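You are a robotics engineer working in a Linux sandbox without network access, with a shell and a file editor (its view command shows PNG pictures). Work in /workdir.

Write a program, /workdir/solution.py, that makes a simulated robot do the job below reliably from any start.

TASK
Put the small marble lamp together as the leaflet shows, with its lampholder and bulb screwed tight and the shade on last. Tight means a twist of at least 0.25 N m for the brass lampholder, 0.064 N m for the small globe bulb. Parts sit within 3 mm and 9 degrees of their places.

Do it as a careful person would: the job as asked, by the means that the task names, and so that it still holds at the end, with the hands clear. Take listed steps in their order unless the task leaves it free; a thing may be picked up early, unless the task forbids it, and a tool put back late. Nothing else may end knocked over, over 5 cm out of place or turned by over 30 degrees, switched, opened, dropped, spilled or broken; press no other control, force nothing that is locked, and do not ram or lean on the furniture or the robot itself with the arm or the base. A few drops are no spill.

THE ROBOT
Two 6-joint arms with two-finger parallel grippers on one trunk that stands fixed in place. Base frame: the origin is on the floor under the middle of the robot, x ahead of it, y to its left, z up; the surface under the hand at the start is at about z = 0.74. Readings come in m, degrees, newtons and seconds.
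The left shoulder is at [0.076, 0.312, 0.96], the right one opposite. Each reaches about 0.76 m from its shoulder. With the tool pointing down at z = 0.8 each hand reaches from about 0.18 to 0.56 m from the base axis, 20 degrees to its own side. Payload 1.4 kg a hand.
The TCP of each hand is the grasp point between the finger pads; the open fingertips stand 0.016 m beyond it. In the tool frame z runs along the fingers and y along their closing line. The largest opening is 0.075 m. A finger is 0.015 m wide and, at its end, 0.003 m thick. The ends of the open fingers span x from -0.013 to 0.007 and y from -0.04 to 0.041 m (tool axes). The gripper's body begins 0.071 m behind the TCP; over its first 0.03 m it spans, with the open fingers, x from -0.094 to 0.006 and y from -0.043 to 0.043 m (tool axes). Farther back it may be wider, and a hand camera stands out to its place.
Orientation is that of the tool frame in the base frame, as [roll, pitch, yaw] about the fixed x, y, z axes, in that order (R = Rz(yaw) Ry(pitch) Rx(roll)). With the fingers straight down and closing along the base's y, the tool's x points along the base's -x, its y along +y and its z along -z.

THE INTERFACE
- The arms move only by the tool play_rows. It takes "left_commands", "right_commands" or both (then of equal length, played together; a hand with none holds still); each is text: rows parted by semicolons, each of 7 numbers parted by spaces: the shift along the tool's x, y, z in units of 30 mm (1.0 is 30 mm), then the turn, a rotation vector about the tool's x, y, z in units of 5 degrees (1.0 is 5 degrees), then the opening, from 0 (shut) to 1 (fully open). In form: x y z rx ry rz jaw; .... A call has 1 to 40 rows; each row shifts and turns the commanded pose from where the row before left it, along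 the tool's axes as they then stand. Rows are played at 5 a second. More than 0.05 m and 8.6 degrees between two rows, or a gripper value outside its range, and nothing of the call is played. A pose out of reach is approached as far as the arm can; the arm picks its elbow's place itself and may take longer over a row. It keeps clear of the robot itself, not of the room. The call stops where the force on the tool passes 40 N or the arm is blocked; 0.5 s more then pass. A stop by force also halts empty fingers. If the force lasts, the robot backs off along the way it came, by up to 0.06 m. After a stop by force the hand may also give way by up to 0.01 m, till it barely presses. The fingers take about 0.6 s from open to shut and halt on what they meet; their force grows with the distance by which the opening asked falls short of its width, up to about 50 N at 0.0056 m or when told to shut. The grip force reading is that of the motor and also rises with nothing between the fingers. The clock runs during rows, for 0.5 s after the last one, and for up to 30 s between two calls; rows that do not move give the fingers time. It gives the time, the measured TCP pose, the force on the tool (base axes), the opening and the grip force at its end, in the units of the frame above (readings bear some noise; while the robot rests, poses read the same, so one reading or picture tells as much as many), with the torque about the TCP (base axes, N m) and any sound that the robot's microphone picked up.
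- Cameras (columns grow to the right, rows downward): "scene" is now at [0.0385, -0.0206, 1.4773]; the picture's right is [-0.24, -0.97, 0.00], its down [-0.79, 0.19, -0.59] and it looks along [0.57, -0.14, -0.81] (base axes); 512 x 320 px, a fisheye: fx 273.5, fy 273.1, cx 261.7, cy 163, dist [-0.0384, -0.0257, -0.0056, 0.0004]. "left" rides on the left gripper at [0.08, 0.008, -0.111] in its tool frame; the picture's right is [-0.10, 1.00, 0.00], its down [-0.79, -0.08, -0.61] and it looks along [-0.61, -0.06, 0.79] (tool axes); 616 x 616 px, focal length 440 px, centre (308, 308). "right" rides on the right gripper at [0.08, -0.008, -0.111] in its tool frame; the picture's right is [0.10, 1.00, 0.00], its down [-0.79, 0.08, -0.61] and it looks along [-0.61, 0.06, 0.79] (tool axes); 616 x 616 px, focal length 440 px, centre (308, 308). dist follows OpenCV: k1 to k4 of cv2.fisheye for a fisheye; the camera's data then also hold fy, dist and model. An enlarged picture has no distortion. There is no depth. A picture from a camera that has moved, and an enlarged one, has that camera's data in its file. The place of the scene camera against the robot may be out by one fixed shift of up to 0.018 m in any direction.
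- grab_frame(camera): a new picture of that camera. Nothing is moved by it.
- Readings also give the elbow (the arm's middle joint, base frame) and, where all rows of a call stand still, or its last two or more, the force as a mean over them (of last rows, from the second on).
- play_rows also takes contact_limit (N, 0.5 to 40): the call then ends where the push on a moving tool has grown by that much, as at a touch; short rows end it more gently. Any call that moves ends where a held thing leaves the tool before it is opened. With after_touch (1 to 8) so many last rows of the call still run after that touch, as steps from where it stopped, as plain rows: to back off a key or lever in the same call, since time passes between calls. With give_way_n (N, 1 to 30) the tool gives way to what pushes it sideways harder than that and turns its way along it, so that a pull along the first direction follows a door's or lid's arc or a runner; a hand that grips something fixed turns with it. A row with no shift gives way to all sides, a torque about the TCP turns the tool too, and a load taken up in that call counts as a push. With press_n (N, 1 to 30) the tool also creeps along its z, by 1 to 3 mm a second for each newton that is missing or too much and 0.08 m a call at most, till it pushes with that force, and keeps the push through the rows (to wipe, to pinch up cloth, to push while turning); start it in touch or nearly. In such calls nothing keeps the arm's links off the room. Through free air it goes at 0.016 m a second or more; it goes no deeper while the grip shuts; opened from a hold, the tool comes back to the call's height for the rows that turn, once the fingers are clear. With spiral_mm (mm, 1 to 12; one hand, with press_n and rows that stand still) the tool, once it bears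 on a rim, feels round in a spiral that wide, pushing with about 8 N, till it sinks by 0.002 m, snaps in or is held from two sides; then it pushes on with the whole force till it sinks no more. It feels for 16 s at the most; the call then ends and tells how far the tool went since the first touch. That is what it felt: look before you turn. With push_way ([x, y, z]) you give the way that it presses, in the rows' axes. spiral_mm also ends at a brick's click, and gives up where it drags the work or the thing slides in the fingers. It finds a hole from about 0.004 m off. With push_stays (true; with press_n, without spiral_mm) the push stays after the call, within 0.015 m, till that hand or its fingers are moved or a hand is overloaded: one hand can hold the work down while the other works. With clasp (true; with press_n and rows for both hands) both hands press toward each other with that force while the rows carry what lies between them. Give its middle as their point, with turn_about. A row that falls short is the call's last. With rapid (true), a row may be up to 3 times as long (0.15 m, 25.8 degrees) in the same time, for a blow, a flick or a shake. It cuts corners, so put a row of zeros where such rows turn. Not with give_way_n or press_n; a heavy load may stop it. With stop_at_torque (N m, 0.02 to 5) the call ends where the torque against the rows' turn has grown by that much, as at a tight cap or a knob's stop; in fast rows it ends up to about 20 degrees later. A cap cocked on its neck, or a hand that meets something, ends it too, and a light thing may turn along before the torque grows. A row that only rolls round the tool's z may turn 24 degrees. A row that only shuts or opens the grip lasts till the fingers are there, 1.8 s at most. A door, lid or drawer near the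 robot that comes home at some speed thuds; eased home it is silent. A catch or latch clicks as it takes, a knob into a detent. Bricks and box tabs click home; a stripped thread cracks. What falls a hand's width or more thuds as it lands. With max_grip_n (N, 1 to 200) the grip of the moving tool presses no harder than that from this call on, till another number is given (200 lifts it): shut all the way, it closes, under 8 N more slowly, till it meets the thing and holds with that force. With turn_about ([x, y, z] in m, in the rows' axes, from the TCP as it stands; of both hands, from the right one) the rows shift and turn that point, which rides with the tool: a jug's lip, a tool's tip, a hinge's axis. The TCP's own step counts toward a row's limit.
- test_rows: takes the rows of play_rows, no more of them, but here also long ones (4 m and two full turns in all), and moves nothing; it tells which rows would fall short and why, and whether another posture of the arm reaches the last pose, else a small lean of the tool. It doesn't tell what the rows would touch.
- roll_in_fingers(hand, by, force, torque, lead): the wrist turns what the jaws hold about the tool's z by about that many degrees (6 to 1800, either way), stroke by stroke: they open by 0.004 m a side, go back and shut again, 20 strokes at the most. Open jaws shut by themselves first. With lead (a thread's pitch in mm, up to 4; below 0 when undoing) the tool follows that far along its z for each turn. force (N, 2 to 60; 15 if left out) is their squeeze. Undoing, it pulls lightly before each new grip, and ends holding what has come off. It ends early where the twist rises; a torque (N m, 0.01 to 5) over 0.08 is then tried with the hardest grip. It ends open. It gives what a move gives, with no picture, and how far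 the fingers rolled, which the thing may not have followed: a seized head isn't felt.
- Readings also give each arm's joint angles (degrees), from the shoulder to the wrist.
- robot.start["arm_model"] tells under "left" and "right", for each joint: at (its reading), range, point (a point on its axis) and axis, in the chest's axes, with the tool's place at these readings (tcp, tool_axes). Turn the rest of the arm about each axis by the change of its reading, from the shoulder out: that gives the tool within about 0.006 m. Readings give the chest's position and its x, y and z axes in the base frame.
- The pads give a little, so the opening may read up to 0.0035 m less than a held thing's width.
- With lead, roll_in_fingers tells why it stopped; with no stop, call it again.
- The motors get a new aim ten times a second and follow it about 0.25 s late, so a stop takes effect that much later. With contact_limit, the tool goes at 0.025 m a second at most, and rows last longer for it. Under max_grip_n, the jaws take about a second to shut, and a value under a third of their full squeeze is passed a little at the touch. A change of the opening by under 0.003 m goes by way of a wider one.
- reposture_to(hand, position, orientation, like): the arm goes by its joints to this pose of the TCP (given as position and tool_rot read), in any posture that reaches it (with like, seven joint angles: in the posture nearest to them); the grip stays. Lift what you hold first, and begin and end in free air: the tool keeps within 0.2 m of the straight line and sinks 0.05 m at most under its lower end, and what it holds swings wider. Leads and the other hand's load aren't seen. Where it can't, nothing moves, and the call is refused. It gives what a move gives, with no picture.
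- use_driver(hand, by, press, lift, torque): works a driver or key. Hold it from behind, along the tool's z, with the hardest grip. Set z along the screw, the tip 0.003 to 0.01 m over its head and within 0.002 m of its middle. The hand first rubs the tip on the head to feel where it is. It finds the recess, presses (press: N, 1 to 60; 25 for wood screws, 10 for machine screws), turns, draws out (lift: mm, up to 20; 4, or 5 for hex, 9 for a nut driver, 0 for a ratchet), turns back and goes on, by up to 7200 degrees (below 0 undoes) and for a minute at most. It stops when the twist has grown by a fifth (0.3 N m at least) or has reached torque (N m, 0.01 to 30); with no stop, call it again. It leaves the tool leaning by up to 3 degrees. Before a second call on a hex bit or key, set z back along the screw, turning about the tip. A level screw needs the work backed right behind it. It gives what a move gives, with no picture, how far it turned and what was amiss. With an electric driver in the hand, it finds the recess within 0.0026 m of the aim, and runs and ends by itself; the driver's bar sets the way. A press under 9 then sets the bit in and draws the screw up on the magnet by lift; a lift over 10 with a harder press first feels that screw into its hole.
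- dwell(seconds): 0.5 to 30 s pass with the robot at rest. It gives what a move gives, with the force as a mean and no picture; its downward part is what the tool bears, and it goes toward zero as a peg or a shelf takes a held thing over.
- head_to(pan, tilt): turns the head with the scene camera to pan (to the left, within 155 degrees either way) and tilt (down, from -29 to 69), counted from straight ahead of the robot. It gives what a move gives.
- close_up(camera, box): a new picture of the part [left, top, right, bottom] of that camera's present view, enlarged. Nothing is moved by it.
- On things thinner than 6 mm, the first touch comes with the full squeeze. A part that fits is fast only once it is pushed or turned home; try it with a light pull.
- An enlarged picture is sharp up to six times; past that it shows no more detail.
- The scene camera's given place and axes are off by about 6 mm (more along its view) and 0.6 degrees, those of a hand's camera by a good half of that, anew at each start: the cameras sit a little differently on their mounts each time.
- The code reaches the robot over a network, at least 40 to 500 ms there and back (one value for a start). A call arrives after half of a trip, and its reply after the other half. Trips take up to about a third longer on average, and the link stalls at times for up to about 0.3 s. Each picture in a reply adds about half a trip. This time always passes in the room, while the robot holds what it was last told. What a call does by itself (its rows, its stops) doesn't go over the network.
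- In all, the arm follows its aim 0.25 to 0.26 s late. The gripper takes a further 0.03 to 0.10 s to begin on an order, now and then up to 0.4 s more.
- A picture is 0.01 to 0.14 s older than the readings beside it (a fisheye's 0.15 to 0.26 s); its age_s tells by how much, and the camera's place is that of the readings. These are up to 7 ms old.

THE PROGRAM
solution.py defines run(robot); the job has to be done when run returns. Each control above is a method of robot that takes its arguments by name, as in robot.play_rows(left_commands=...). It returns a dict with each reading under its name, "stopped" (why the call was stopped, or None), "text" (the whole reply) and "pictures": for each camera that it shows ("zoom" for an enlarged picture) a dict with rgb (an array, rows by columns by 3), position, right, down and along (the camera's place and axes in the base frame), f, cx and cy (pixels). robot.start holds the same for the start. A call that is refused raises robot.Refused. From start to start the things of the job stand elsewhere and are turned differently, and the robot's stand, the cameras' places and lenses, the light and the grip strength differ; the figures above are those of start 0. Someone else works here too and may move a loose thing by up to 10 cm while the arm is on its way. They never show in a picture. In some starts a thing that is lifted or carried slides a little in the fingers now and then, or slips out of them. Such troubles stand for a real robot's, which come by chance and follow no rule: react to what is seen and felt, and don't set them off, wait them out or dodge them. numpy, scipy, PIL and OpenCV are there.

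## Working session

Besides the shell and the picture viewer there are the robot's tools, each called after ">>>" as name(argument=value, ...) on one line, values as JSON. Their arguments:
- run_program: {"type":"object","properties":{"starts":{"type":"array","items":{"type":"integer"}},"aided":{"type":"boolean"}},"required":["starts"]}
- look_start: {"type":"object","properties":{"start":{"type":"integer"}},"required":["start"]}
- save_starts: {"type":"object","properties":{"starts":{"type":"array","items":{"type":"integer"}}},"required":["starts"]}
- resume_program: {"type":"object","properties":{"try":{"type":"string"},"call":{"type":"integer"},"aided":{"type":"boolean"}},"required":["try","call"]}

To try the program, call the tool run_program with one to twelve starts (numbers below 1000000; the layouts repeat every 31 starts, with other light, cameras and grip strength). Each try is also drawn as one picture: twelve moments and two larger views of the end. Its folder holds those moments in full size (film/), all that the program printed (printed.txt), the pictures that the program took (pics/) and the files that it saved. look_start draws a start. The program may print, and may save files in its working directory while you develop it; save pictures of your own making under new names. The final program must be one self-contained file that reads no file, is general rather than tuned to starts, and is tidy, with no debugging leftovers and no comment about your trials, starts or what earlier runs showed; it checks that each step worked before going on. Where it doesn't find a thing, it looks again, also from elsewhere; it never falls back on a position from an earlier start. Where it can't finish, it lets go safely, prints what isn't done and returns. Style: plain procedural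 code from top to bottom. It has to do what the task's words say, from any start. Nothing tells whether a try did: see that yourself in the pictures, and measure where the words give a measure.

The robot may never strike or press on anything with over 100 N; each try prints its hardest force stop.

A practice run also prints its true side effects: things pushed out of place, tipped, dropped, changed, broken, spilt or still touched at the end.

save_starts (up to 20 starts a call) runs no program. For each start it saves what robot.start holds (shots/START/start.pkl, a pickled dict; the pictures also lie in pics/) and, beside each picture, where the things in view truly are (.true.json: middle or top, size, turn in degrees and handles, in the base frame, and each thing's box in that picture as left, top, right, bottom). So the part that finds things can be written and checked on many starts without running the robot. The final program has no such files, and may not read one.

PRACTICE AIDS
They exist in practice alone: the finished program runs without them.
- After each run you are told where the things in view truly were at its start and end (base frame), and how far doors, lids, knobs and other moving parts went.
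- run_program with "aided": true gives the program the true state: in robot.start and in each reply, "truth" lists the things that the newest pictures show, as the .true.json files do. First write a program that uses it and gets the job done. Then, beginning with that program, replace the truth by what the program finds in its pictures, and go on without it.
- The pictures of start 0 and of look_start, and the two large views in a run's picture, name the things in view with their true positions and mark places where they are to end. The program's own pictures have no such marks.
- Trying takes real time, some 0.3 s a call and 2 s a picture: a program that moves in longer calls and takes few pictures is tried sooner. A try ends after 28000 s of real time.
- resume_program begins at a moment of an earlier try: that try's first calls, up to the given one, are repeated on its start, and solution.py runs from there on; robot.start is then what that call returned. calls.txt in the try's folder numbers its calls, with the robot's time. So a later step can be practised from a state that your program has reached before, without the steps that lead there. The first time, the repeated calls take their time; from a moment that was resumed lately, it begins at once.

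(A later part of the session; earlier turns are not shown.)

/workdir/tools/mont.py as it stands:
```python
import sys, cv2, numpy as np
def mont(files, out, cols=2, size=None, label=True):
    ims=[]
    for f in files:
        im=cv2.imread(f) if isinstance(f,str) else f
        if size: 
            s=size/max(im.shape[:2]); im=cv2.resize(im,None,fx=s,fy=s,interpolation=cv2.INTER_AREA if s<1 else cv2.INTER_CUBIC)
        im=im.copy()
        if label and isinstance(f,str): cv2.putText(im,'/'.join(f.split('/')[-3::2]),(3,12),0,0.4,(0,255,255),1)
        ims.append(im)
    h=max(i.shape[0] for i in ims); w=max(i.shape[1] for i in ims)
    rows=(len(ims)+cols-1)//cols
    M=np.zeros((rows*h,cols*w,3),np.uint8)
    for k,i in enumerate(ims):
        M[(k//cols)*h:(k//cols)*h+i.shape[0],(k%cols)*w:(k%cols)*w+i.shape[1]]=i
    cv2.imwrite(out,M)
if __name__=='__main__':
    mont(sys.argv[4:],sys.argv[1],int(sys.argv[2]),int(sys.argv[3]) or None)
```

View /workdir/v/a.png

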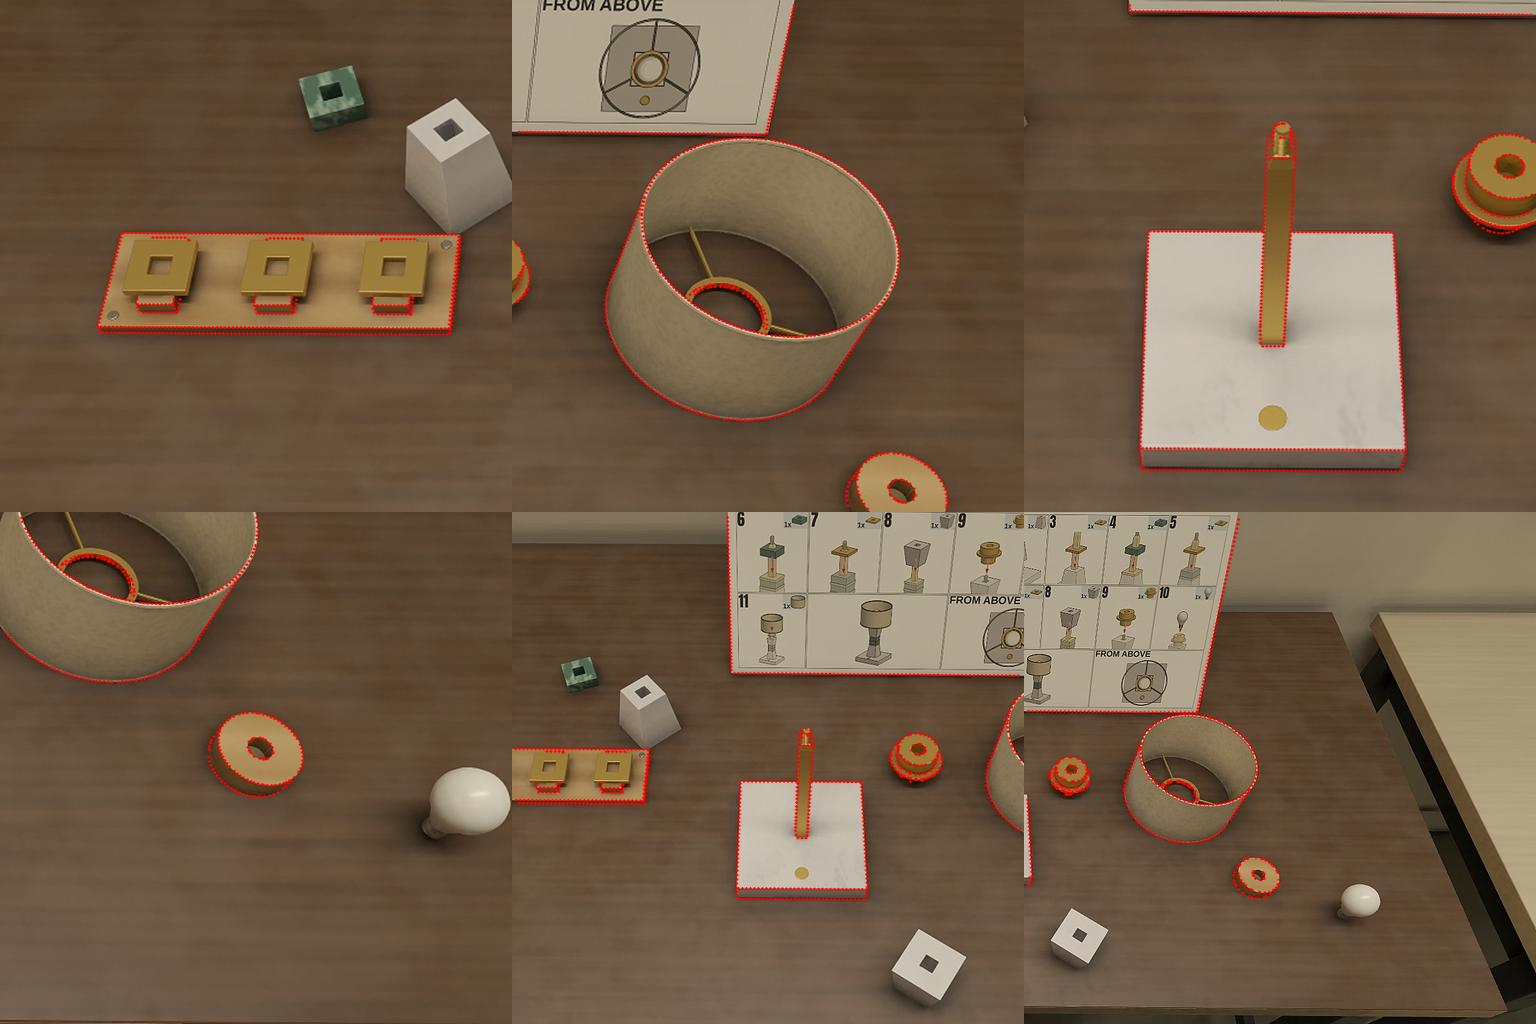

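```bash
cd /workdir && ls && ls src tools runs shots && wc -l src/* && cat src/10_base.py src/20_shapes.py
```

```text
pics
runs
shots
solution.py
src
start0
tools
v
runs:
002_start0
003_start12
004_start0
005_start0
006_start0
007_start10
007_start4
007_start7
008_start10
009_start10

shots:
0
1
10
11
12
13
14
15
2
3
4
5
6
7
8
9

src:
10_base.py
20_shapes.py
30_vision.py
40_arm.py
x0.py
x1.py

tools:
calib.py
calib2.py
fing.py
fing2.py
kin0.py
mont.py
off.py
selfc.py
shapefit.py
t1.py
t2.py
t3.py
ws.py
ws2.py
   82 src/10_base.py
   71 src/20_shapes.py
  195 src/30_vision.py
   34 src/40_arm.py
   53 src/x0.py
  169 src/x1.py
  604 total
"""Put the small marble lamp together with two soft arms, guided by model fits in the cameras' pictures.

Poses are 4 x 4 matrices in metres. A twist is [shift, rotation vector] about a given point.
The origin of a part is the middle of its underside.
"""
import cv2
import numpy as np
from scipy.spatial import ConvexHull
from scipy.spatial.transform import Rotation

MM = 0.001
DEG = np.pi / 180
TABLE = 0.74
UP = np.array([0.0, 0.0, 1.0])
HANDS = ("left", "right")
SIDE = {"left": 1, "right": -1}
OTHER = {"left": "right", "right": "left"}


# ---------------------------------------------------------------- poses

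def rot(vector):
    return cv2.Rodrigues(np.asarray(vector, float))[0]


def rotvec(R):
    return Rotation.from_matrix(R).as_rotvec()


def pose(p=(0, 0, 0), R=np.eye(3)):
    T = np.eye(4)
    T[:3, :3], T[:3, 3] = R, p
    return T


def upright(p, yaw=0.0):
    return pose(p, rot(UP * yaw))


def inv(T):
    return pose(-T[:3, :3].T @ T[:3, 3], T[:3, :3].T)


def apply(T, points):
    return np.asarray(points, float) @ T[:3, :3].T + T[:3, 3]


def raised(T, height):
    return pose(UP * height) @ T


def twisted(T, twist, about):
    R = rot(twist[3:])
    return pose(about + twist[:3] - R @ about, R) @ T


def twist_between(A, B, about):
    """The twist that takes pose A to pose B."""
    D = B @ inv(A)
    return np.r_[apply(D, about) - about, rotvec(D[:3, :3])]


def yaw_of(T):
    return np.arctan2(-T[0, 1], T[1, 1])


def lean_of(T):
    return np.arccos(np.clip(T[2, 2], -1, 1))


def wrap(angle, period=2 * np.pi):
    return (angle + period / 2) % period - period / 2


def unit(v):
    return v / (np.linalg.norm(v, axis=-1, keepdims=True) + 1e-12)


def tool_axes(yaw, slant):
    """Fingers closing level, pointing toward the heading yaw, slanted away from straight down."""
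    return rot(UP * yaw) @ np.diag([-1.0, 1.0, -1.0]) @ rot([0, -slant, 0])


# ---------------------------------------------------------------- shapes

def solid(points_mm, seen=True, hides=True):
    """A convex piece: its face planes, and its edges with the normals of the two faces at each."""
    points = np.asarray(points_mm, float) * MM
    hull = ConvexHull(points)
    normals = hull.equations[:, :3]
    edges = [[*points[np.delete(hull.simplices[i], k)], normals[i], normals[j]]
             for i, around in enumerate(hull.neighbors) for k, j in enumerate(around)
             if seen and i < j and normals[i] @ normals[j] < 0.99999]
    middle = (points.min(0) + points.max(0)) / 2
    return {"points": points, "planes": np.unique(hull.equations.round(7), axis=0), "hides": hides,
            "edges": np.array(edges).reshape(-1, 4, 3), "middle": middle,
            "radius": np.linalg.norm(points - middle, axis=1).max()}


def square(*levels, **kind):
    """A piece of square section from (width, height) levels."""
    return solid([(a * w / 2, b * w / 2, z) for w, z in levels for a in (-1, 1) for b in (-1, 1)], **kind)


def turned(*levels, **kind):
    """A round piece from (diameter, height) levels."""
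    angles = np.arange(32) * np.pi / 16
    return solid([(d / 2 * np.cos(a), d / 2 * np.sin(a), z) for d, z in levels for a in angles], **kind)


def box(xs, ys, zs, **kind):
    return solid([(x, y, z) for x in xs for y in ys for z in zs], **kind)


def mark(section, width, z):
    """The outline of a hole or ring on a level face."""
    return section((width, z), (width - 0.1, z + 0.01), hides=False)


def block(below, above, height):
    return [square((below, 0), (above, height)), mark(square, 13.3, height)]


def shade_shape():
    wall = [solid([(r * np.cos(a), r * np.sin(a), z) for a in (k * np.pi / 8 - 0.02, (k + 1) * np.pi / 8 + 0.02)
                   for r in (72, 74.5) for z in (0, 89)], seen=False) for k in range(16)]
    return wall + [turned((150, 0), (150, 90), hides=False), mark(turned, 58, 3), mark(turned, 46, 3)]


SHAPES = {
    "foot": [square((130, 0), (130, 20)), square((12, 20), (12, 170), (8, 176)), turned((7.5, 176), (7.5, 191))],
    "taper": block(52, 36, 60),
    "band": block(38, 38, 5),
    "green": block(36, 36, 14),
    "flared": block(36, 50, 50),
    "holder": [turned((32, 0), (32, 19)), turned((56, 19), (56, 22)), turned((42, 22), (42, 38)),
               mark(turned, 15, 38)],
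    "bulb": [turned((14, 2), (14, 15)),
             turned((17, 15), *[(40 * np.cos(a * DEG), 44 + 20 * np.sin(a * DEG)) for a in range(-24, 89, 14)])],
    "shade": shade_shape(),
}


FINGERS = [[solid([(x, side * y, z) for z, xs, thick in ((16, (-8, 7), 3), (-71, (-94, 6), 26))
                   for x in xs for y in (0, thick)])] for side in (1, -1)]
PALM = [box((-94, 6), (-62, 62), (-95, -69)), box((-74, -14), (-30, 30), (-210, -95)),
        box((-14, 100), (-14, 14), (-130, -112))]


def gripper_bodies(T, opening):
    return [{"shape": PALM, "T": T}] + [{"shape": shape, "T": T @ pose([0, side * opening / 2, 0])}
                                        for shape, side in zip(FINGERS, (1, -1))]
```

```bash
cd /workdir && cat src/30_vision.py src/40_arm.py
```

```text
# ---------------------------------------------------------------- fitting shapes to pictures

def make_view(picture, correction):
    rgb = np.asarray(picture["rgb"], np.float32)
    axes = Rotation.from_matrix(np.array([picture["right"], picture["down"], picture["along"]]).T).as_matrix()
    mix = np.array([[0.33, 0.34, 0.33], [1.0, -1.0, 0.0], [0.5, 0.5, -1.0]], np.float32)
    read = pose(picture["position"], axes)
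    return {"rgb": rgb, "read": read, "T": correction @ read, "f": picture["f"], "fingers": [],
            "c": np.array([picture["cx"], picture["cy"]]) - 0.5,
            "tone": cv2.GaussianBlur(rgb @ mix.T, (0, 0), 0.8), "level": cv2.blur(rgb.mean(2), (21, 21)) + 25}


def project(view, points):
    local = apply(inv(view["T"]), points)
    return view["c"] + view["f"] * local[..., :2] / np.maximum(local[..., 2:], 1e-3)


def sample(image, pixels):
    pixels = pixels.astype(np.float32)
    return cv2.remap(image, pixels[..., 0], pixels[..., 1], cv2.INTER_LINEAR, borderMode=cv2.BORDER_REPLICATE)


def in_picture(view, pixels, border=3):
    return ((pixels > border) & (pixels < np.array(view["rgb"].shape[1::-1]) - border)).all(-1)


def hidden(eye, points, bodies):
    """Which of the points lie behind a piece of one of the bodies."""
    out = np.zeros(len(points), bool)
    for body in bodies:
        back = inv(body["T"])
        start = apply(back, points)
        way = apply(back, eye) - start
        along = unit(way)
        for piece in body["shape"]:
            if not piece["hides"]:
                continue
            off = piece["middle"] - start
            near = np.flatnonzero(~out & ((off ** 2).sum(1) - (off * along).sum(1) ** 2 < piece["radius"] ** 2))
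            if not len(near):
                continue
            height = start[near] @ piece["planes"][:, :3].T + piece["planes"][:, 3] + 0.15 * MM
            rate = way[near] @ piece["planes"][:, :3].T + 1e-12
            cut = -height / rate
            out[near] = np.where(rate < 0, cut, 0).max(1).clip(0) < np.where(rate > 0, cut, 1).min(1).clip(None, 1)
    return out


def outline(view, body, bodies, spacing=5.0):
    """Points on the body's visible edges, about spacing pixels apart, and the edges' directions."""
    edges = np.concatenate([piece["edges"] for piece in body["shape"]])
    eye = view["T"][:3, 3]
    sight = unit(apply(inv(body["T"]), eye) - edges[:, 0])
    first, second = (sight * edges[:, 2]).sum(1), (sight * edges[:, 3]).sum(1)
    crease = ((edges[:, 2] * edges[:, 3]).sum(1) < 0.8) & (np.minimum(first, second) > 0.05)
    edges = edges[(first * second < 0) | crease]
    a, b = apply(body["T"], edges[:, 0]), apply(body["T"], edges[:, 1])
    length = np.linalg.norm(project(view, a) - project(view, b), axis=1).clip(1e-6, 3000)
    ends = np.cumsum(length)
    marks = np.arange(spacing / 2, length.sum(), spacing)
    k = np.searchsorted(ends, marks).clip(0, len(ends) - 1)
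    points = b[k] + (a[k] - b[k]) * ((ends[k] - marks) / length[k])[:, None]
    keep = in_picture(view, project(view, points))
    keep[keep] = ~hidden(np.zeros(3), apply(inv(view["T"]), points[keep]), view["fingers"])
    keep[keep] = ~hidden(eye, points[keep], [body] + [other for other in bodies if other is not body])
    return points[keep], unit(b - a)[k][keep]


def edge_pixels(view, points, ways):
    pixels = project(view, points)
    along = unit(project(view, points + ways * 1e-4) - pixels)
    return pixels, along, along[:, ::-1] * [1, -1]


def edge_offsets(view, pixels, along, across, reach):
    """For each model edge point: how far off the likeliest picture edge lies, and how clear it is (0 to 1)."""
    steps = np.arange(-int(2 * reach) - 3, int(2 * reach) + 4)
    line = pixels[:, None] + steps[None, :, None] * across[:, None]
    strips = [sample(view["tone"], line + s * along[:, None]) for s in (-2, 0, 2)]
    mean = sum(strips) / 3
    slope = np.linalg.norm(mean[:, 2:] - mean[:, :-2], axis=2) / 2
    askew = np.linalg.norm(strips[2] - strips[0], axis=2)[:, 2:-2] / 4
    before, here, after = slope[:, :-2], slope[:, 1:-1], slope[:, 2:]
    strength = here / sample(view["level"], line[:, 2:-2])
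    clear = strength ** 2 / (strength ** 2 + 0.03 ** 2) * (here >= before) * (here > after) * (askew < 0.5 * here)
    best = (clear * strength ** 0.3 * np.exp(-0.5 * (steps[2:-2] / reach) ** 2)).argmax(1)
    at = np.arange(len(pixels)), best
    fine = 0.5 * (after[at] - before[at]) / np.maximum(2 * here[at] - before[at] - after[at], 1e-6)
    return steps[2:-2][best] + fine.clip(-0.5, 0.5), clear[at]


def edge_field(tone, level, blur):
    """Edge strength as a two-channel picture: cosine and sine of twice the edge's angle."""
    gx, gy = (cv2.Sobel(tone, cv2.CV_32F, *order) / (8 * level[..., None]) for order in ((1, 0), (0, 1)))
    xx, yy, xy = (gx * gx).sum(2), (gy * gy).sum(2), (gx * gy).sum(2)
    scale = cv2.dilate(xx + yy, np.ones((5, 5), np.uint8)) + 0.03 ** 2
    return cv2.GaussianBlur(np.dstack([(xx - yy) / scale, 2 * xy / scale]), (0, 0), blur)


def best_shift(view, points, ways, reach):
    """The shift in the picture, up to reach pixels, that lays the model's edges best on the picture's."""
    reach = int(min(reach, 200) / 2) + 1
    if "field" not in view:
        view["field"] = np.pad(edge_field(view["tone"], view["level"], 2.0)[::2, ::2], ((102, 102), (102, 102), (0, 0)))
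    pixels, _, across = edge_pixels(view, points, ways)
    score = np.zeros((2 * reach + 1, 2 * reach + 1), np.float32)
    for (u, v), (nx, ny) in zip(np.round(pixels / 2).astype(int) + 102, across.tolist()):
        window = view["field"][v - reach:v + reach + 1, u - reach:u + reach + 1]
        score += window[..., 0] * (nx * nx - ny * ny) + window[..., 1] * (2 * nx * ny)
    far = np.linspace(-1, 1, 2 * reach + 1) ** 2
    score *= 1 - 0.12 * (far[:, None] + far)
    v, u = np.unravel_index(score.argmax(), score.shape)
    return score[v, u] / (len(points) + 5), 2.0 * np.array([u - reach, v - reach])


def firmness(shift, turn, axes=np.eye(3)):
    """Information matrix of a twist known to within these spreads (mm, degrees) along the given axes."""
    spread = np.r_[np.broadcast_to(shift, 3) * MM, np.broadcast_to(turn, 3) * DEG]
    both = np.kron(np.eye(2), axes)
    return both @ np.diag(spread ** -2.0) @ both.T


def support(view, body, bodies):
    """The share of the body's visible outline that the picture bears out, and the number of points on it."""
    points, ways = outline(view, body, bodies)
    if len(points) < 5:
        return 0.0, 0
    slack = max(1.3, 0.5 * MM * view["f"] / np.linalg.norm(points.mean(0) - view["T"][:3, 3]))
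    offset, clear = edge_offsets(view, *edge_pixels(view, points, ways), slack)
    return float(np.mean(np.minimum(2 * clear, 1) * (np.abs(offset) < slack))), len(points)


def adjust(views, bodies, screens, ties, about, reaches=(6, 4, 3, 2, 1.5)):
    """Move cameras and bodies till the bodies' edges lie on the pictures' edges.

    Each tie (thing, anchor, start, information) lets a camera or body move, and draws it toward its
    start pose, which rides with the anchor if there is one. Screens only hide what lies behind them.
    Returns the covariance of the tied things' twists.
    """
    slot = {id(tie[0]): slice(6 * k, 6 * k + 6) for k, tie in enumerate(ties)}
    size = 6 * len(ties)
    prior = np.zeros((size, size))
    for thing, anchor, _, information in ties:
        rows = np.eye(size)[slot[id(thing)]] - (0 if anchor is None else np.eye(size)[slot[id(anchor)]])
        prior += rows.T @ information @ rows
    for reach in reaches:
        rows, offsets, weights, slacks = [np.zeros((0, size))], [[]], [[]], [[]]
        for view in views:
            for body in bodies:
                points, ways = outline(view, body, bodies + screens)
                if not len(points):
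                    continue
                pixels, along, across = edge_pixels(view, points, ways)
                local = apply(inv(view["T"]), points)
                scale = view["f"] / local[:, 2]
                slack = np.maximum(1, 0.25 * MM * scale)
                offset, clear = edge_offsets(view, pixels, along, across, max(reach, 1.5 * slack.mean()))
                push = np.c_[across, -(across * local[:, :2]).sum(1) / local[:, 2]] @ view["T"][:3, :3].T
                push = np.c_[push, np.cross(points - about, push)] * scale[:, None]
                row = np.zeros((len(points), size))
                for thing, sign in ((body, 1), (view, -1)):
                    if id(thing) in slot:
                        row[:, slot[id(thing)]] = sign * push
                rows.append(row)
                offsets.append(offset)
                weights.append(clear / (1.5 * slack) ** 2)
                slacks.append(slack)
        J, offset, weight, slack = (np.concatenate(part) for part in (rows, offsets, weights, slacks))
        moved = np.concatenate([twist_between(start, thing["T"], about) for thing, _, start, _ in ties])
        step = np.zeros(size)
        for width in (1.0, 0.7, 0.5, 0.4, 0.4):
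            w = weight / (1 + ((offset - J @ step) / (width * np.maximum(reach, 2 * slack))) ** 2) ** 2
            normal = prior + (J.T * w) @ J
            step = np.linalg.solve(normal, J.T @ (w * offset) - prior @ moved)
        for thing, _, _, _ in ties:
            thing["T"] = twisted(thing["T"], step[slot[id(thing)]], about)
    return np.linalg.inv(normal)


def swing_camera(view, bodies, screens, angle):
    """Coarsely turn the camera, by up to this angle, so that the bodies show where the picture has them."""
    start, tries = view["T"], []
    for roll in np.arange(-int(angle / (2 * DEG)), int(angle / (2 * DEG)) + 1) * 2 * DEG:
        view["T"] = start @ upright([0, 0, 0], roll)
        points, ways = (np.concatenate(part) for part in zip(*[outline(view, b, bodies + screens, 8) for b in bodies]))
        if len(points):
            score, shift = best_shift(view, points, ways, angle * view["f"])
            tries.append((score * (1 - 0.1 * (roll / angle) ** 2), view["T"], project(view, points).mean(0), shift))
    view["T"] = start
    if tries:
        _, T, middle, shift = max(tries, key=lambda entry: entry[0])
        was, now = (unit(np.r_[pixel - view["c"], view["f"]]) for pixel in (middle, middle + shift))
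        view["T"] = T @ pose(R=rot(np.cross(now, was)))


# ---------------------------------------------------------------- the arm's geometry

JOINT_LOW = np.array([-148, -88, 2, -88, -88, -118]) * DEG
JOINT_HIGH = np.array([148, 118, 175, 88, 88, 118]) * DEG


def joints_for(hand, T):
    """Joint angles for tool poses, the points (base, shoulder, elbow, wrist, hand's root) and the joints' axes."""
    p, x, z = T[..., :3, 3], T[..., :3, 0], T[..., :3, 2]
    base = np.array([0.06, 0.3 * SIDE[hand], 0.96]) + 0 * p
    root = p - 0.044 * x - 0.1663 * z
    out = unit((root - base) * [1, 1, 0])
    side = np.cross(UP, out)
    swing = (z * side).sum(-1)
    link = unit(z - swing[..., None] * side)
    wrist, shoulder = root - 0.074 * link, base + 0.02 * out
    ahead, above = ((wrist - shoulder) * out).sum(-1), (wrist - shoulder)[..., 2]
    span, upper, fore = np.hypot(ahead, above), 0.264, np.hypot(0.245, 0.06)
    lift = np.arctan2(ahead, above) - np.arccos(np.clip((upper ** 2 + span ** 2 - fore ** 2) / (2 * upper * span), -1, 1))
    bend = np.arccos(np.clip((span ** 2 - upper ** 2 - fore ** 2) / (2 * upper * fore), -1, 1)) + np.arctan2(0.06, 0.245)
    pitch = wrap(np.arctan2((link * out).sum(-1), link[..., 2]) - lift - bend)
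    hinge = np.cross(link, side)
    roll = np.arctan2((np.cross(-hinge, x) * z).sum(-1), -(hinge * x).sum(-1))
    elbow = shoulder + upper * (np.sin(lift)[..., None] * out + np.cos(lift)[..., None] * UP)
    angles = np.stack([np.arctan2(out[..., 1], out[..., 0]), lift, bend, pitch, np.arcsin(swing.clip(-1, 1)), roll], -1)
    return angles, np.stack([base, shoulder, elbow, wrist, root, root], -2), np.stack([UP + 0 * p, side, side, side, hinge, z], -2)


def joint_room(hand, T):
    """How far the nearest joint is from its end, or the elbow from being stretched out."""
    angles = joints_for(hand, T)[0]
    return np.minimum(np.minimum(angles - JOINT_LOW, JOINT_HIGH - angles).min(-1), (angles[..., 2] - 24 * DEG) / 2)
```

```bash
cd /workdir && cat src/x0.py src/x1.py tools/off.py tools/calib2.py
```

```text
import numpy as np, pickle, time
from scipy.spatial.transform import Rotation as Rot
np.set_printoptions(precision=4,suppress=True,linewidth=200)
def rv(v): return Rot.from_rotvec(v).as_matrix()
def lg(R): return Rot.from_matrix(R).as_rotvec()
D=np.diag([-1.,1,-1])
def ori(yaw,tilt): return rv([0,0,np.radians(yaw)])@D@rv([0,np.radians(tilt),0])
S={'log':[],'cmd':{},'jaw':{'left':1,'right':1}}
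def pose(r,h): return np.array(r[h+'_position']),Rot.from_euler('xyz',r[h+'_tool_rot'],degrees=True).as_matrix()
def init(robot):
    S['robot']=robot;S['r']=robot.start
    for h in('left','right'): S['cmd'][h]=pose(robot.start,h)
def note(tag,r):
    S['log'].append((tag,{k:v for k,v in r.items() if k!='pictures'},{h:S['cmd'][h] for h in S['cmd']}))
def save(): pickle.dump(S['log'],open('log.pkl','wb'))
def go(h,p,R=None,jaw=None,step=0.03,turn=7,hold=0,tag='',**kw):
    p0,R0=S['cmd'][h];p=np.array(p,float)
    if R is None:R=R0
    if jaw is not None:S['jaw'][h]=jaw
    w=lg(R0.T@R)
    n=int(max(1,np.ceil(np.linalg.norm(p-p0)/step),np.ceil(np.degrees(np.linalg.norm(w))/turn)))
    rows=[];Rc=R0
    for i in range(n):
        rows.append(np.r_[Rc.T@(p-p0)/n/.03,np.degrees(w)/n/5,S['jaw'][h]]);Rc=Rc@rv(w/n)
    rows+=[np.r_[np.zeros(6),S['jaw'][h]]]*hold
    for k in range(0,len(rows),40):
        t=time.time()
        r=S['robot'].play_rows(**{h+'_commands':';'.join(' '.join(f'{x:.5f}' for x in row) for row in rows[k:k+40])},**kw)
        if r['stopped'] or 'out of reach' in r['text']:break
    S['cmd'][h]=pose(r,h) if r['stopped'] or 'out of reach' in r['text'] else (p,R);S['r']=r;note(tag,r)
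    pm,Rm=pose(r,h)
    print(tag,h,'t',r['time'],'p',pm,'err mm',((pm-p)*1000).round(1),'deg',np.degrees(lg(Rm@R.T)).round(1),'F',r[h+'_ft_force'],'T',r[h+'_torque'],'o',r[h+'_opening'],r[h+'_finger_force'],extra(r))
    return r
def pic(c,box=None):
    r=S['robot'].grab_frame(camera=c) if box is None else S['robot'].close_up(camera=c,box=[int(b) for b in box])
    note('pic',r)
    return list(r['pictures'].values())[0]
def proj(P,p):
    v=np.array(p)-P['position'];x,y,z=v@P['right'],v@P['down'],v@P['along']
    if 'dist' in P:
        rr=np.hypot(x,y);th=np.arctan2(rr,z);k=P['dist'];td=th*(1+k[0]*th**2+k[1]*th**4+k[2]*th**6+k[3]*th**8)
        return np.array([P['cx']+P['f']*td*x/rr,P['cy']+P['fy']*td*y/rr])
    return np.array([P['cx']+P['f']*x/z,P['cy']+P['f']*y/z])
def zoom(c,P,p,half):
    u,v=proj(P,p);H,W=P['rgb'].shape[:2]
    u=np.clip(u,half,W-half);v=np.clip(v,half,H-half)
    return pic(c,[u-half,v-half,u+half,v+half])

def extra(r): return ' | '.join(l for l in r['text'].split('\n') if not l.startswith(('left_','right_','time','chest','head')) and 'joints allow' not in l)
def test(h,p,R):
    p0,R0=S['cmd'][h]
    row=np.r_[R0.T@(p-p0)/.03,np.degrees(lg(R0.T@R))/5,1]
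    return S['robot'].test_rows(**{h+'_commands':' '.join(f'{x:.5f}' for x in row)})
"""Put the small marble lamp together with two soft arms, guided by model fits in the cameras' pictures.

Poses are 4 x 4 matrices in metres. A twist is [shift, rotation vector] about a given point.
The origin of a part is the middle of its underside.
"""
import cv2
import numpy as np
from scipy.spatial import ConvexHull
from scipy.spatial.transform import Rotation

MM = 0.001
DEG = np.pi / 180
TABLE = 0.74
UP = np.array([0.0, 0.0, 1.0])
HANDS = ("left", "right")
SIDE = {"left": 1, "right": -1}
OTHER = {"left": "right", "right": "left"}


# ---------------------------------------------------------------- poses

def rot(vector):
    return cv2.Rodrigues(np.asarray(vector, float))[0]


def rotvec(R):
    return Rotation.from_matrix(R).as_rotvec()


def pose(p=(0, 0, 0), R=np.eye(3)):
    T = np.eye(4)
    T[:3, :3], T[:3, 3] = R, p
    return T


def upright(p, yaw=0.0):
    return pose(p, rot(UP * yaw))


def inv(T):
    return pose(-T[:3, :3].T @ T[:3, 3], T[:3, :3].T)


def apply(T, points):
    return np.asarray(points, float) @ T[:3, :3].T + T[:3, 3]


def raised(T, height):
    return pose(UP * height) @ T


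def twisted(T, twist, about):
    R = rot(twist[3:])
    return pose(about + twist[:3] - R @ about, R) @ T


def twist_between(A, B, about):
    """The twist that takes pose A to pose B."""
    D = B @ inv(A)
    return np.r_[apply(D, about) - about, rotvec(D[:3, :3])]


def yaw_of(T):
    return np.arctan2(-T[0, 1], T[1, 1])


def lean_of(T):
    return np.arccos(np.clip(T[2, 2], -1, 1))


def wrap(angle, period=2 * np.pi):
    return (angle + period / 2) % period - period / 2


def unit(v):
    return v / (np.linalg.norm(v, axis=-1, keepdims=True) + 1e-12)


def tool_axes(yaw, slant):
    """Fingers closing level, pointing toward the heading yaw, slanted away from straight down."""
    return rot(UP * yaw) @ np.diag([-1.0, 1.0, -1.0]) @ rot([0, -slant, 0])


# ---------------------------------------------------------------- the arm's geometry

JOINT_LOW = np.array([-148, -88, 2, -88, -88, -118]) * DEG
JOINT_HIGH = np.array([148, 118, 175, 88, 88, 118]) * DEG


def joints_for(hand, T):
    """Joint angles for tool poses, the points (base, shoulder, elbow, wrist, hand's root) and the joints' axes."""
    p, x, z = T[..., :3, 3], T[..., :3, 0], T[..., :3, 2]
    base = np.array([0.06, 0.3 * SIDE[hand], 0.96]) + 0 * p
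    root = p - 0.044 * x - 0.1663 * z
    out = unit((root - base) * [1, 1, 0])
    side = np.cross(UP, out)
    swing = (z * side).sum(-1)
    link = unit(z - swing[..., None] * side)
    wrist, shoulder = root - 0.074 * link, base + 0.02 * out
    ahead, above = ((wrist - shoulder) * out).sum(-1), (wrist - shoulder)[..., 2]
    span, upper, fore = np.hypot(ahead, above), 0.264, np.hypot(0.245, 0.06)
    lift = np.arctan2(ahead, above) - np.arccos(np.clip((upper ** 2 + span ** 2 - fore ** 2) / (2 * upper * span), -1, 1))
    bend = np.arccos(np.clip((span ** 2 - upper ** 2 - fore ** 2) / (2 * upper * fore), -1, 1)) + np.arctan2(0.06, 0.245)
    pitch = wrap(np.arctan2((link * out).sum(-1), link[..., 2]) - lift - bend)
    hinge = np.cross(link, side)
    roll = np.arctan2((np.cross(-hinge, x) * z).sum(-1), -(hinge * x).sum(-1))
    elbow = shoulder + upper * (np.sin(lift)[..., None] * out + np.cos(lift)[..., None] * UP)
    angles = np.stack([np.arctan2(out[..., 1], out[..., 0]), lift, bend, pitch, np.arcsin(swing.clip(-1, 1)), roll], -1)
    return angles, np.stack([base, shoulder, elbow, wrist, root, root], -2), np.stack([UP + 0 * p, side, side, side, hinge, z], -2)


def joint_room(hand, T):
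    """How far the nearest joint is from its end, or the elbow from being stretched out."""
    angles = joints_for(hand, T)[0]
    return np.minimum(np.minimum(angles - JOINT_LOW, JOINT_HIGH - angles).min(-1), (angles[..., 2] - 24 * DEG) / 2)

import numpy as np, pickle, time
from scipy.spatial.transform import Rotation as Rot
np.set_printoptions(precision=4,suppress=True,linewidth=200)
def rv(v): return Rot.from_rotvec(v).as_matrix()
def lg(R): return Rot.from_matrix(R).as_rotvec()
D=np.diag([-1.,1,-1])
def ori(yaw,tilt): return rv([0,0,np.radians(yaw)])@D@rv([0,np.radians(tilt),0])
S={'log':[],'cmd':{},'jaw':{'left':1,'right':1}}
def rpose(r,h): return np.array(r[h+'_position']),Rot.from_euler('xyz',r[h+'_tool_rot'],degrees=True).as_matrix()
def init(robot):
    S['robot']=robot;S['r']=robot.start
    for h in('left','right'): S['cmd'][h]=rpose(robot.start,h)
def note(tag,r):
    S['log'].append((tag,{k:v for k,v in r.items() if k!='pictures'},{h:S['cmd'][h] for h in S['cmd']}))
def save(): pickle.dump(S['log'],open('log.pkl','wb'))
def go(h,p,R=None,jaw=None,step=0.03,turn=7,hold=0,tag='',**kw):
    p0,R0=S['cmd'][h];p=np.array(p,float)
    if R is None:R=R0
    if jaw is not None:S['jaw'][h]=jaw
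    w=lg(R0.T@R)
    n=int(max(1,np.ceil(np.linalg.norm(p-p0)/step),np.ceil(np.degrees(np.linalg.norm(w))/turn)))
    rows=[];Rc=R0
    for i in range(n):
        rows.append(np.r_[Rc.T@(p-p0)/n/.03,np.degrees(w)/n/5,S['jaw'][h]]);Rc=Rc@rv(w/n)
    rows+=[np.r_[np.zeros(6),S['jaw'][h]]]*hold
    for k in range(0,len(rows),40):
        t=time.time()
        r=S['robot'].play_rows(**{h+'_commands':';'.join(' '.join(f'{x:.5f}' for x in row) for row in rows[k:k+40])},**kw)
        if r['stopped'] or 'out of reach' in r['text']:break
    S['cmd'][h]=rpose(r,h) if r['stopped'] or 'out of reach' in r['text'] else (p,R);S['r']=r;note(tag,r)
    pm,Rm=rpose(r,h)
    if tag or extra(r):print(tag,h,'t',r['time'],'p',pm,'err mm',((pm-p)*1000).round(1),'deg',np.degrees(lg(Rm@R.T)).round(1),'F',r[h+'_ft_force'],'T',r[h+'_torque'],'o',r[h+'_opening'],r[h+'_finger_force'],extra(r))
    return r
def pic(c,box=None):
    r=S['robot'].grab_frame(camera=c) if box is None else S['robot'].close_up(camera=c,box=[int(b) for b in box])
    note('pic',r)
    return list(r['pictures'].values())[0]
def proj(P,p):
    v=np.array(p)-P['position'];x,y,z=v@P['right'],v@P['down'],v@P['along']
    if 'dist' in P:
        rr=np.hypot(x,y);th=np.arctan2(rr,z);k=P['dist'];td=th*(1+k[0]*th**2+k[1]*th**4+k[2]*th**6+k[3]*th**8)
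        return np.array([P['cx']+P['f']*td*x/rr,P['cy']+P['fy']*td*y/rr])
    return np.array([P['cx']+P['f']*x/z,P['cy']+P['f']*y/z])
def zoom(c,P,p,half):
    u,v=proj(P,p);H,W=P['rgb'].shape[:2]
    u=np.clip(u,half,W-half);v=np.clip(v,half,H-half)
    return pic(c,[u-half,v-half,u+half,v+half])

def extra(r): return ' | '.join(l for l in r['text'].split('\n') if not l.startswith(('left_','right_','time','chest','head')) and 'joints allow' not in l)
def test(h,p,R):
    p0,R0=S['cmd'][h]
    row=np.r_[R0.T@(p-p0)/.03,np.degrees(lg(R0.T@R))/5,1]
    return S['robot'].test_rows(**{h+'_commands':' '.join(f'{x:.5f}' for x in row)})
import json,glob,pickle,sys,os
import numpy as np, cv2
np.set_printoptions(precision=4,suppress=True,linewidth=200)
for _f in sorted(glob.glob('/workdir/src/[1-8]*.py')): exec(compile(open(_f).read(),_f,'exec'))
from mont import mont
def loadpic(path):
    path=path.replace('.png','')
    P=json.load(open(path+'.json'));P['rgb']=cv2.imread(path+'.png')[...,::-1]
    return P
KIND={'tall marble taper':'taper','brass band':'band','green marble block':'green','flared marble block':'flared','small linen lampshade':'shade','brass lampholder':'holder','small globe bulb':'bulb','marble lamp foot':'foot'}
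def truth_bodies(things):
    out={}
    for t in things:
        if t['name'] in KIND:
            k=KIND[t['name']]
            out[(k,tuple(t['centre']))]={'kind':k,'shape':SHAPES[k],'T':upright([*t['centre'][:2],t['foot_top_z'][0]],t['yaw']*DEG)}
    return list(out.values())
def draw(view,bodies,screens=[],scale=1,col=(0,0,255),im=None):
    if im is None:
        im=np.ascontiguousarray(view['rgb'][...,::-1]).astype(np.uint8)
        if scale!=1: im=cv2.resize(im,None,fx=scale,fy=scale,interpolation=cv2.INTER_CUBIC)
    for b in bodies:
        p,_=outline(view,b,bodies+screens,4)
        for u,v in (project(view,p)+.5)*scale-.5: cv2.circle(im,(int(round(u*16)),int(round(v*16))),12,col,-1,cv2.LINE_AA,4)
    return im
from off import *
res=pickle.load(open('/workdir/v/calib.pkl','rb'))
U=np.repeat([MM,DEG],3)
def feats(h,T,level):
    q,pts,ax=joints_for(h,T);p=T[:3,3]
    J=np.vstack([np.cross(ax,p-pts).T,ax.T])
    cols=[J*2*DEG];
    cam=apply(T,[.08,0,-.111]);R=T[:3,:3]
    cols.append(np.vstack([R,0*R])*3*MM);cols.append(np.vstack([np.cross(R.T,p-cam).T,R])*.4*DEG)
    masses=[(1.5,(pts[1]+pts[2])/2,1),(1.0,(pts[2]+pts[3])/2,2),(.45,pts[3]*.3+pts[4]*.7+.04*ax[4],3),(.4,apply(T,[-.044,0,-.16]),4),(.7,apply(T,[-.042,0,-.085]),5)]
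    tau=np.array([sum(np.cross(c-pts[j],[0,0,-9.8*m])@ax[j] for m,c,k in masses if k>=j) for j in range(6)])
    if level>=1: cols.append((J*tau*np.array([0,.1,.1,.5,.5,0])*DEG)[:,1:5])
    if level>=2: cols.append((J*np.tanh(tau/np.array([1,.5,.5,.1,.1,1]))*.3*DEG)[:,[1,3,4]])
    if level>=3: cols.append(np.eye(6)[:,:3]*2*MM)
    if level>=4: cols.append(J*(q-[0,.2,1.8,.8,0,0])*1*DEG)
    return np.hstack(cols)/U[:,None]
for (D,h),L in res.items():
    L=[l for l in L if l[2][0]>.6]
    y=np.concatenate([twist_between(Tr,Tt,Tr[:3,3])/U for Tr,Tt,*_ in L])
    print(D,h,len(L),len(res[D,h]),'raw',np.sqrt((y.reshape(-1,6)**2).mean(0)).round(1))
    for level in range(5):
        A=np.vstack([feats(h,l[0],level) for l in L]);w=np.tile(np.repeat([1/.6,1/.15],3),len(L))
        x=np.linalg.solve((A.T*w*w)@A+np.eye(A.shape[1]),(A.T*w*w)@y)
        e=(y-A@x).reshape(-1,6)
        print('  ',level,e.std(0).round(2),x.round(1) if level==3 else '')
```

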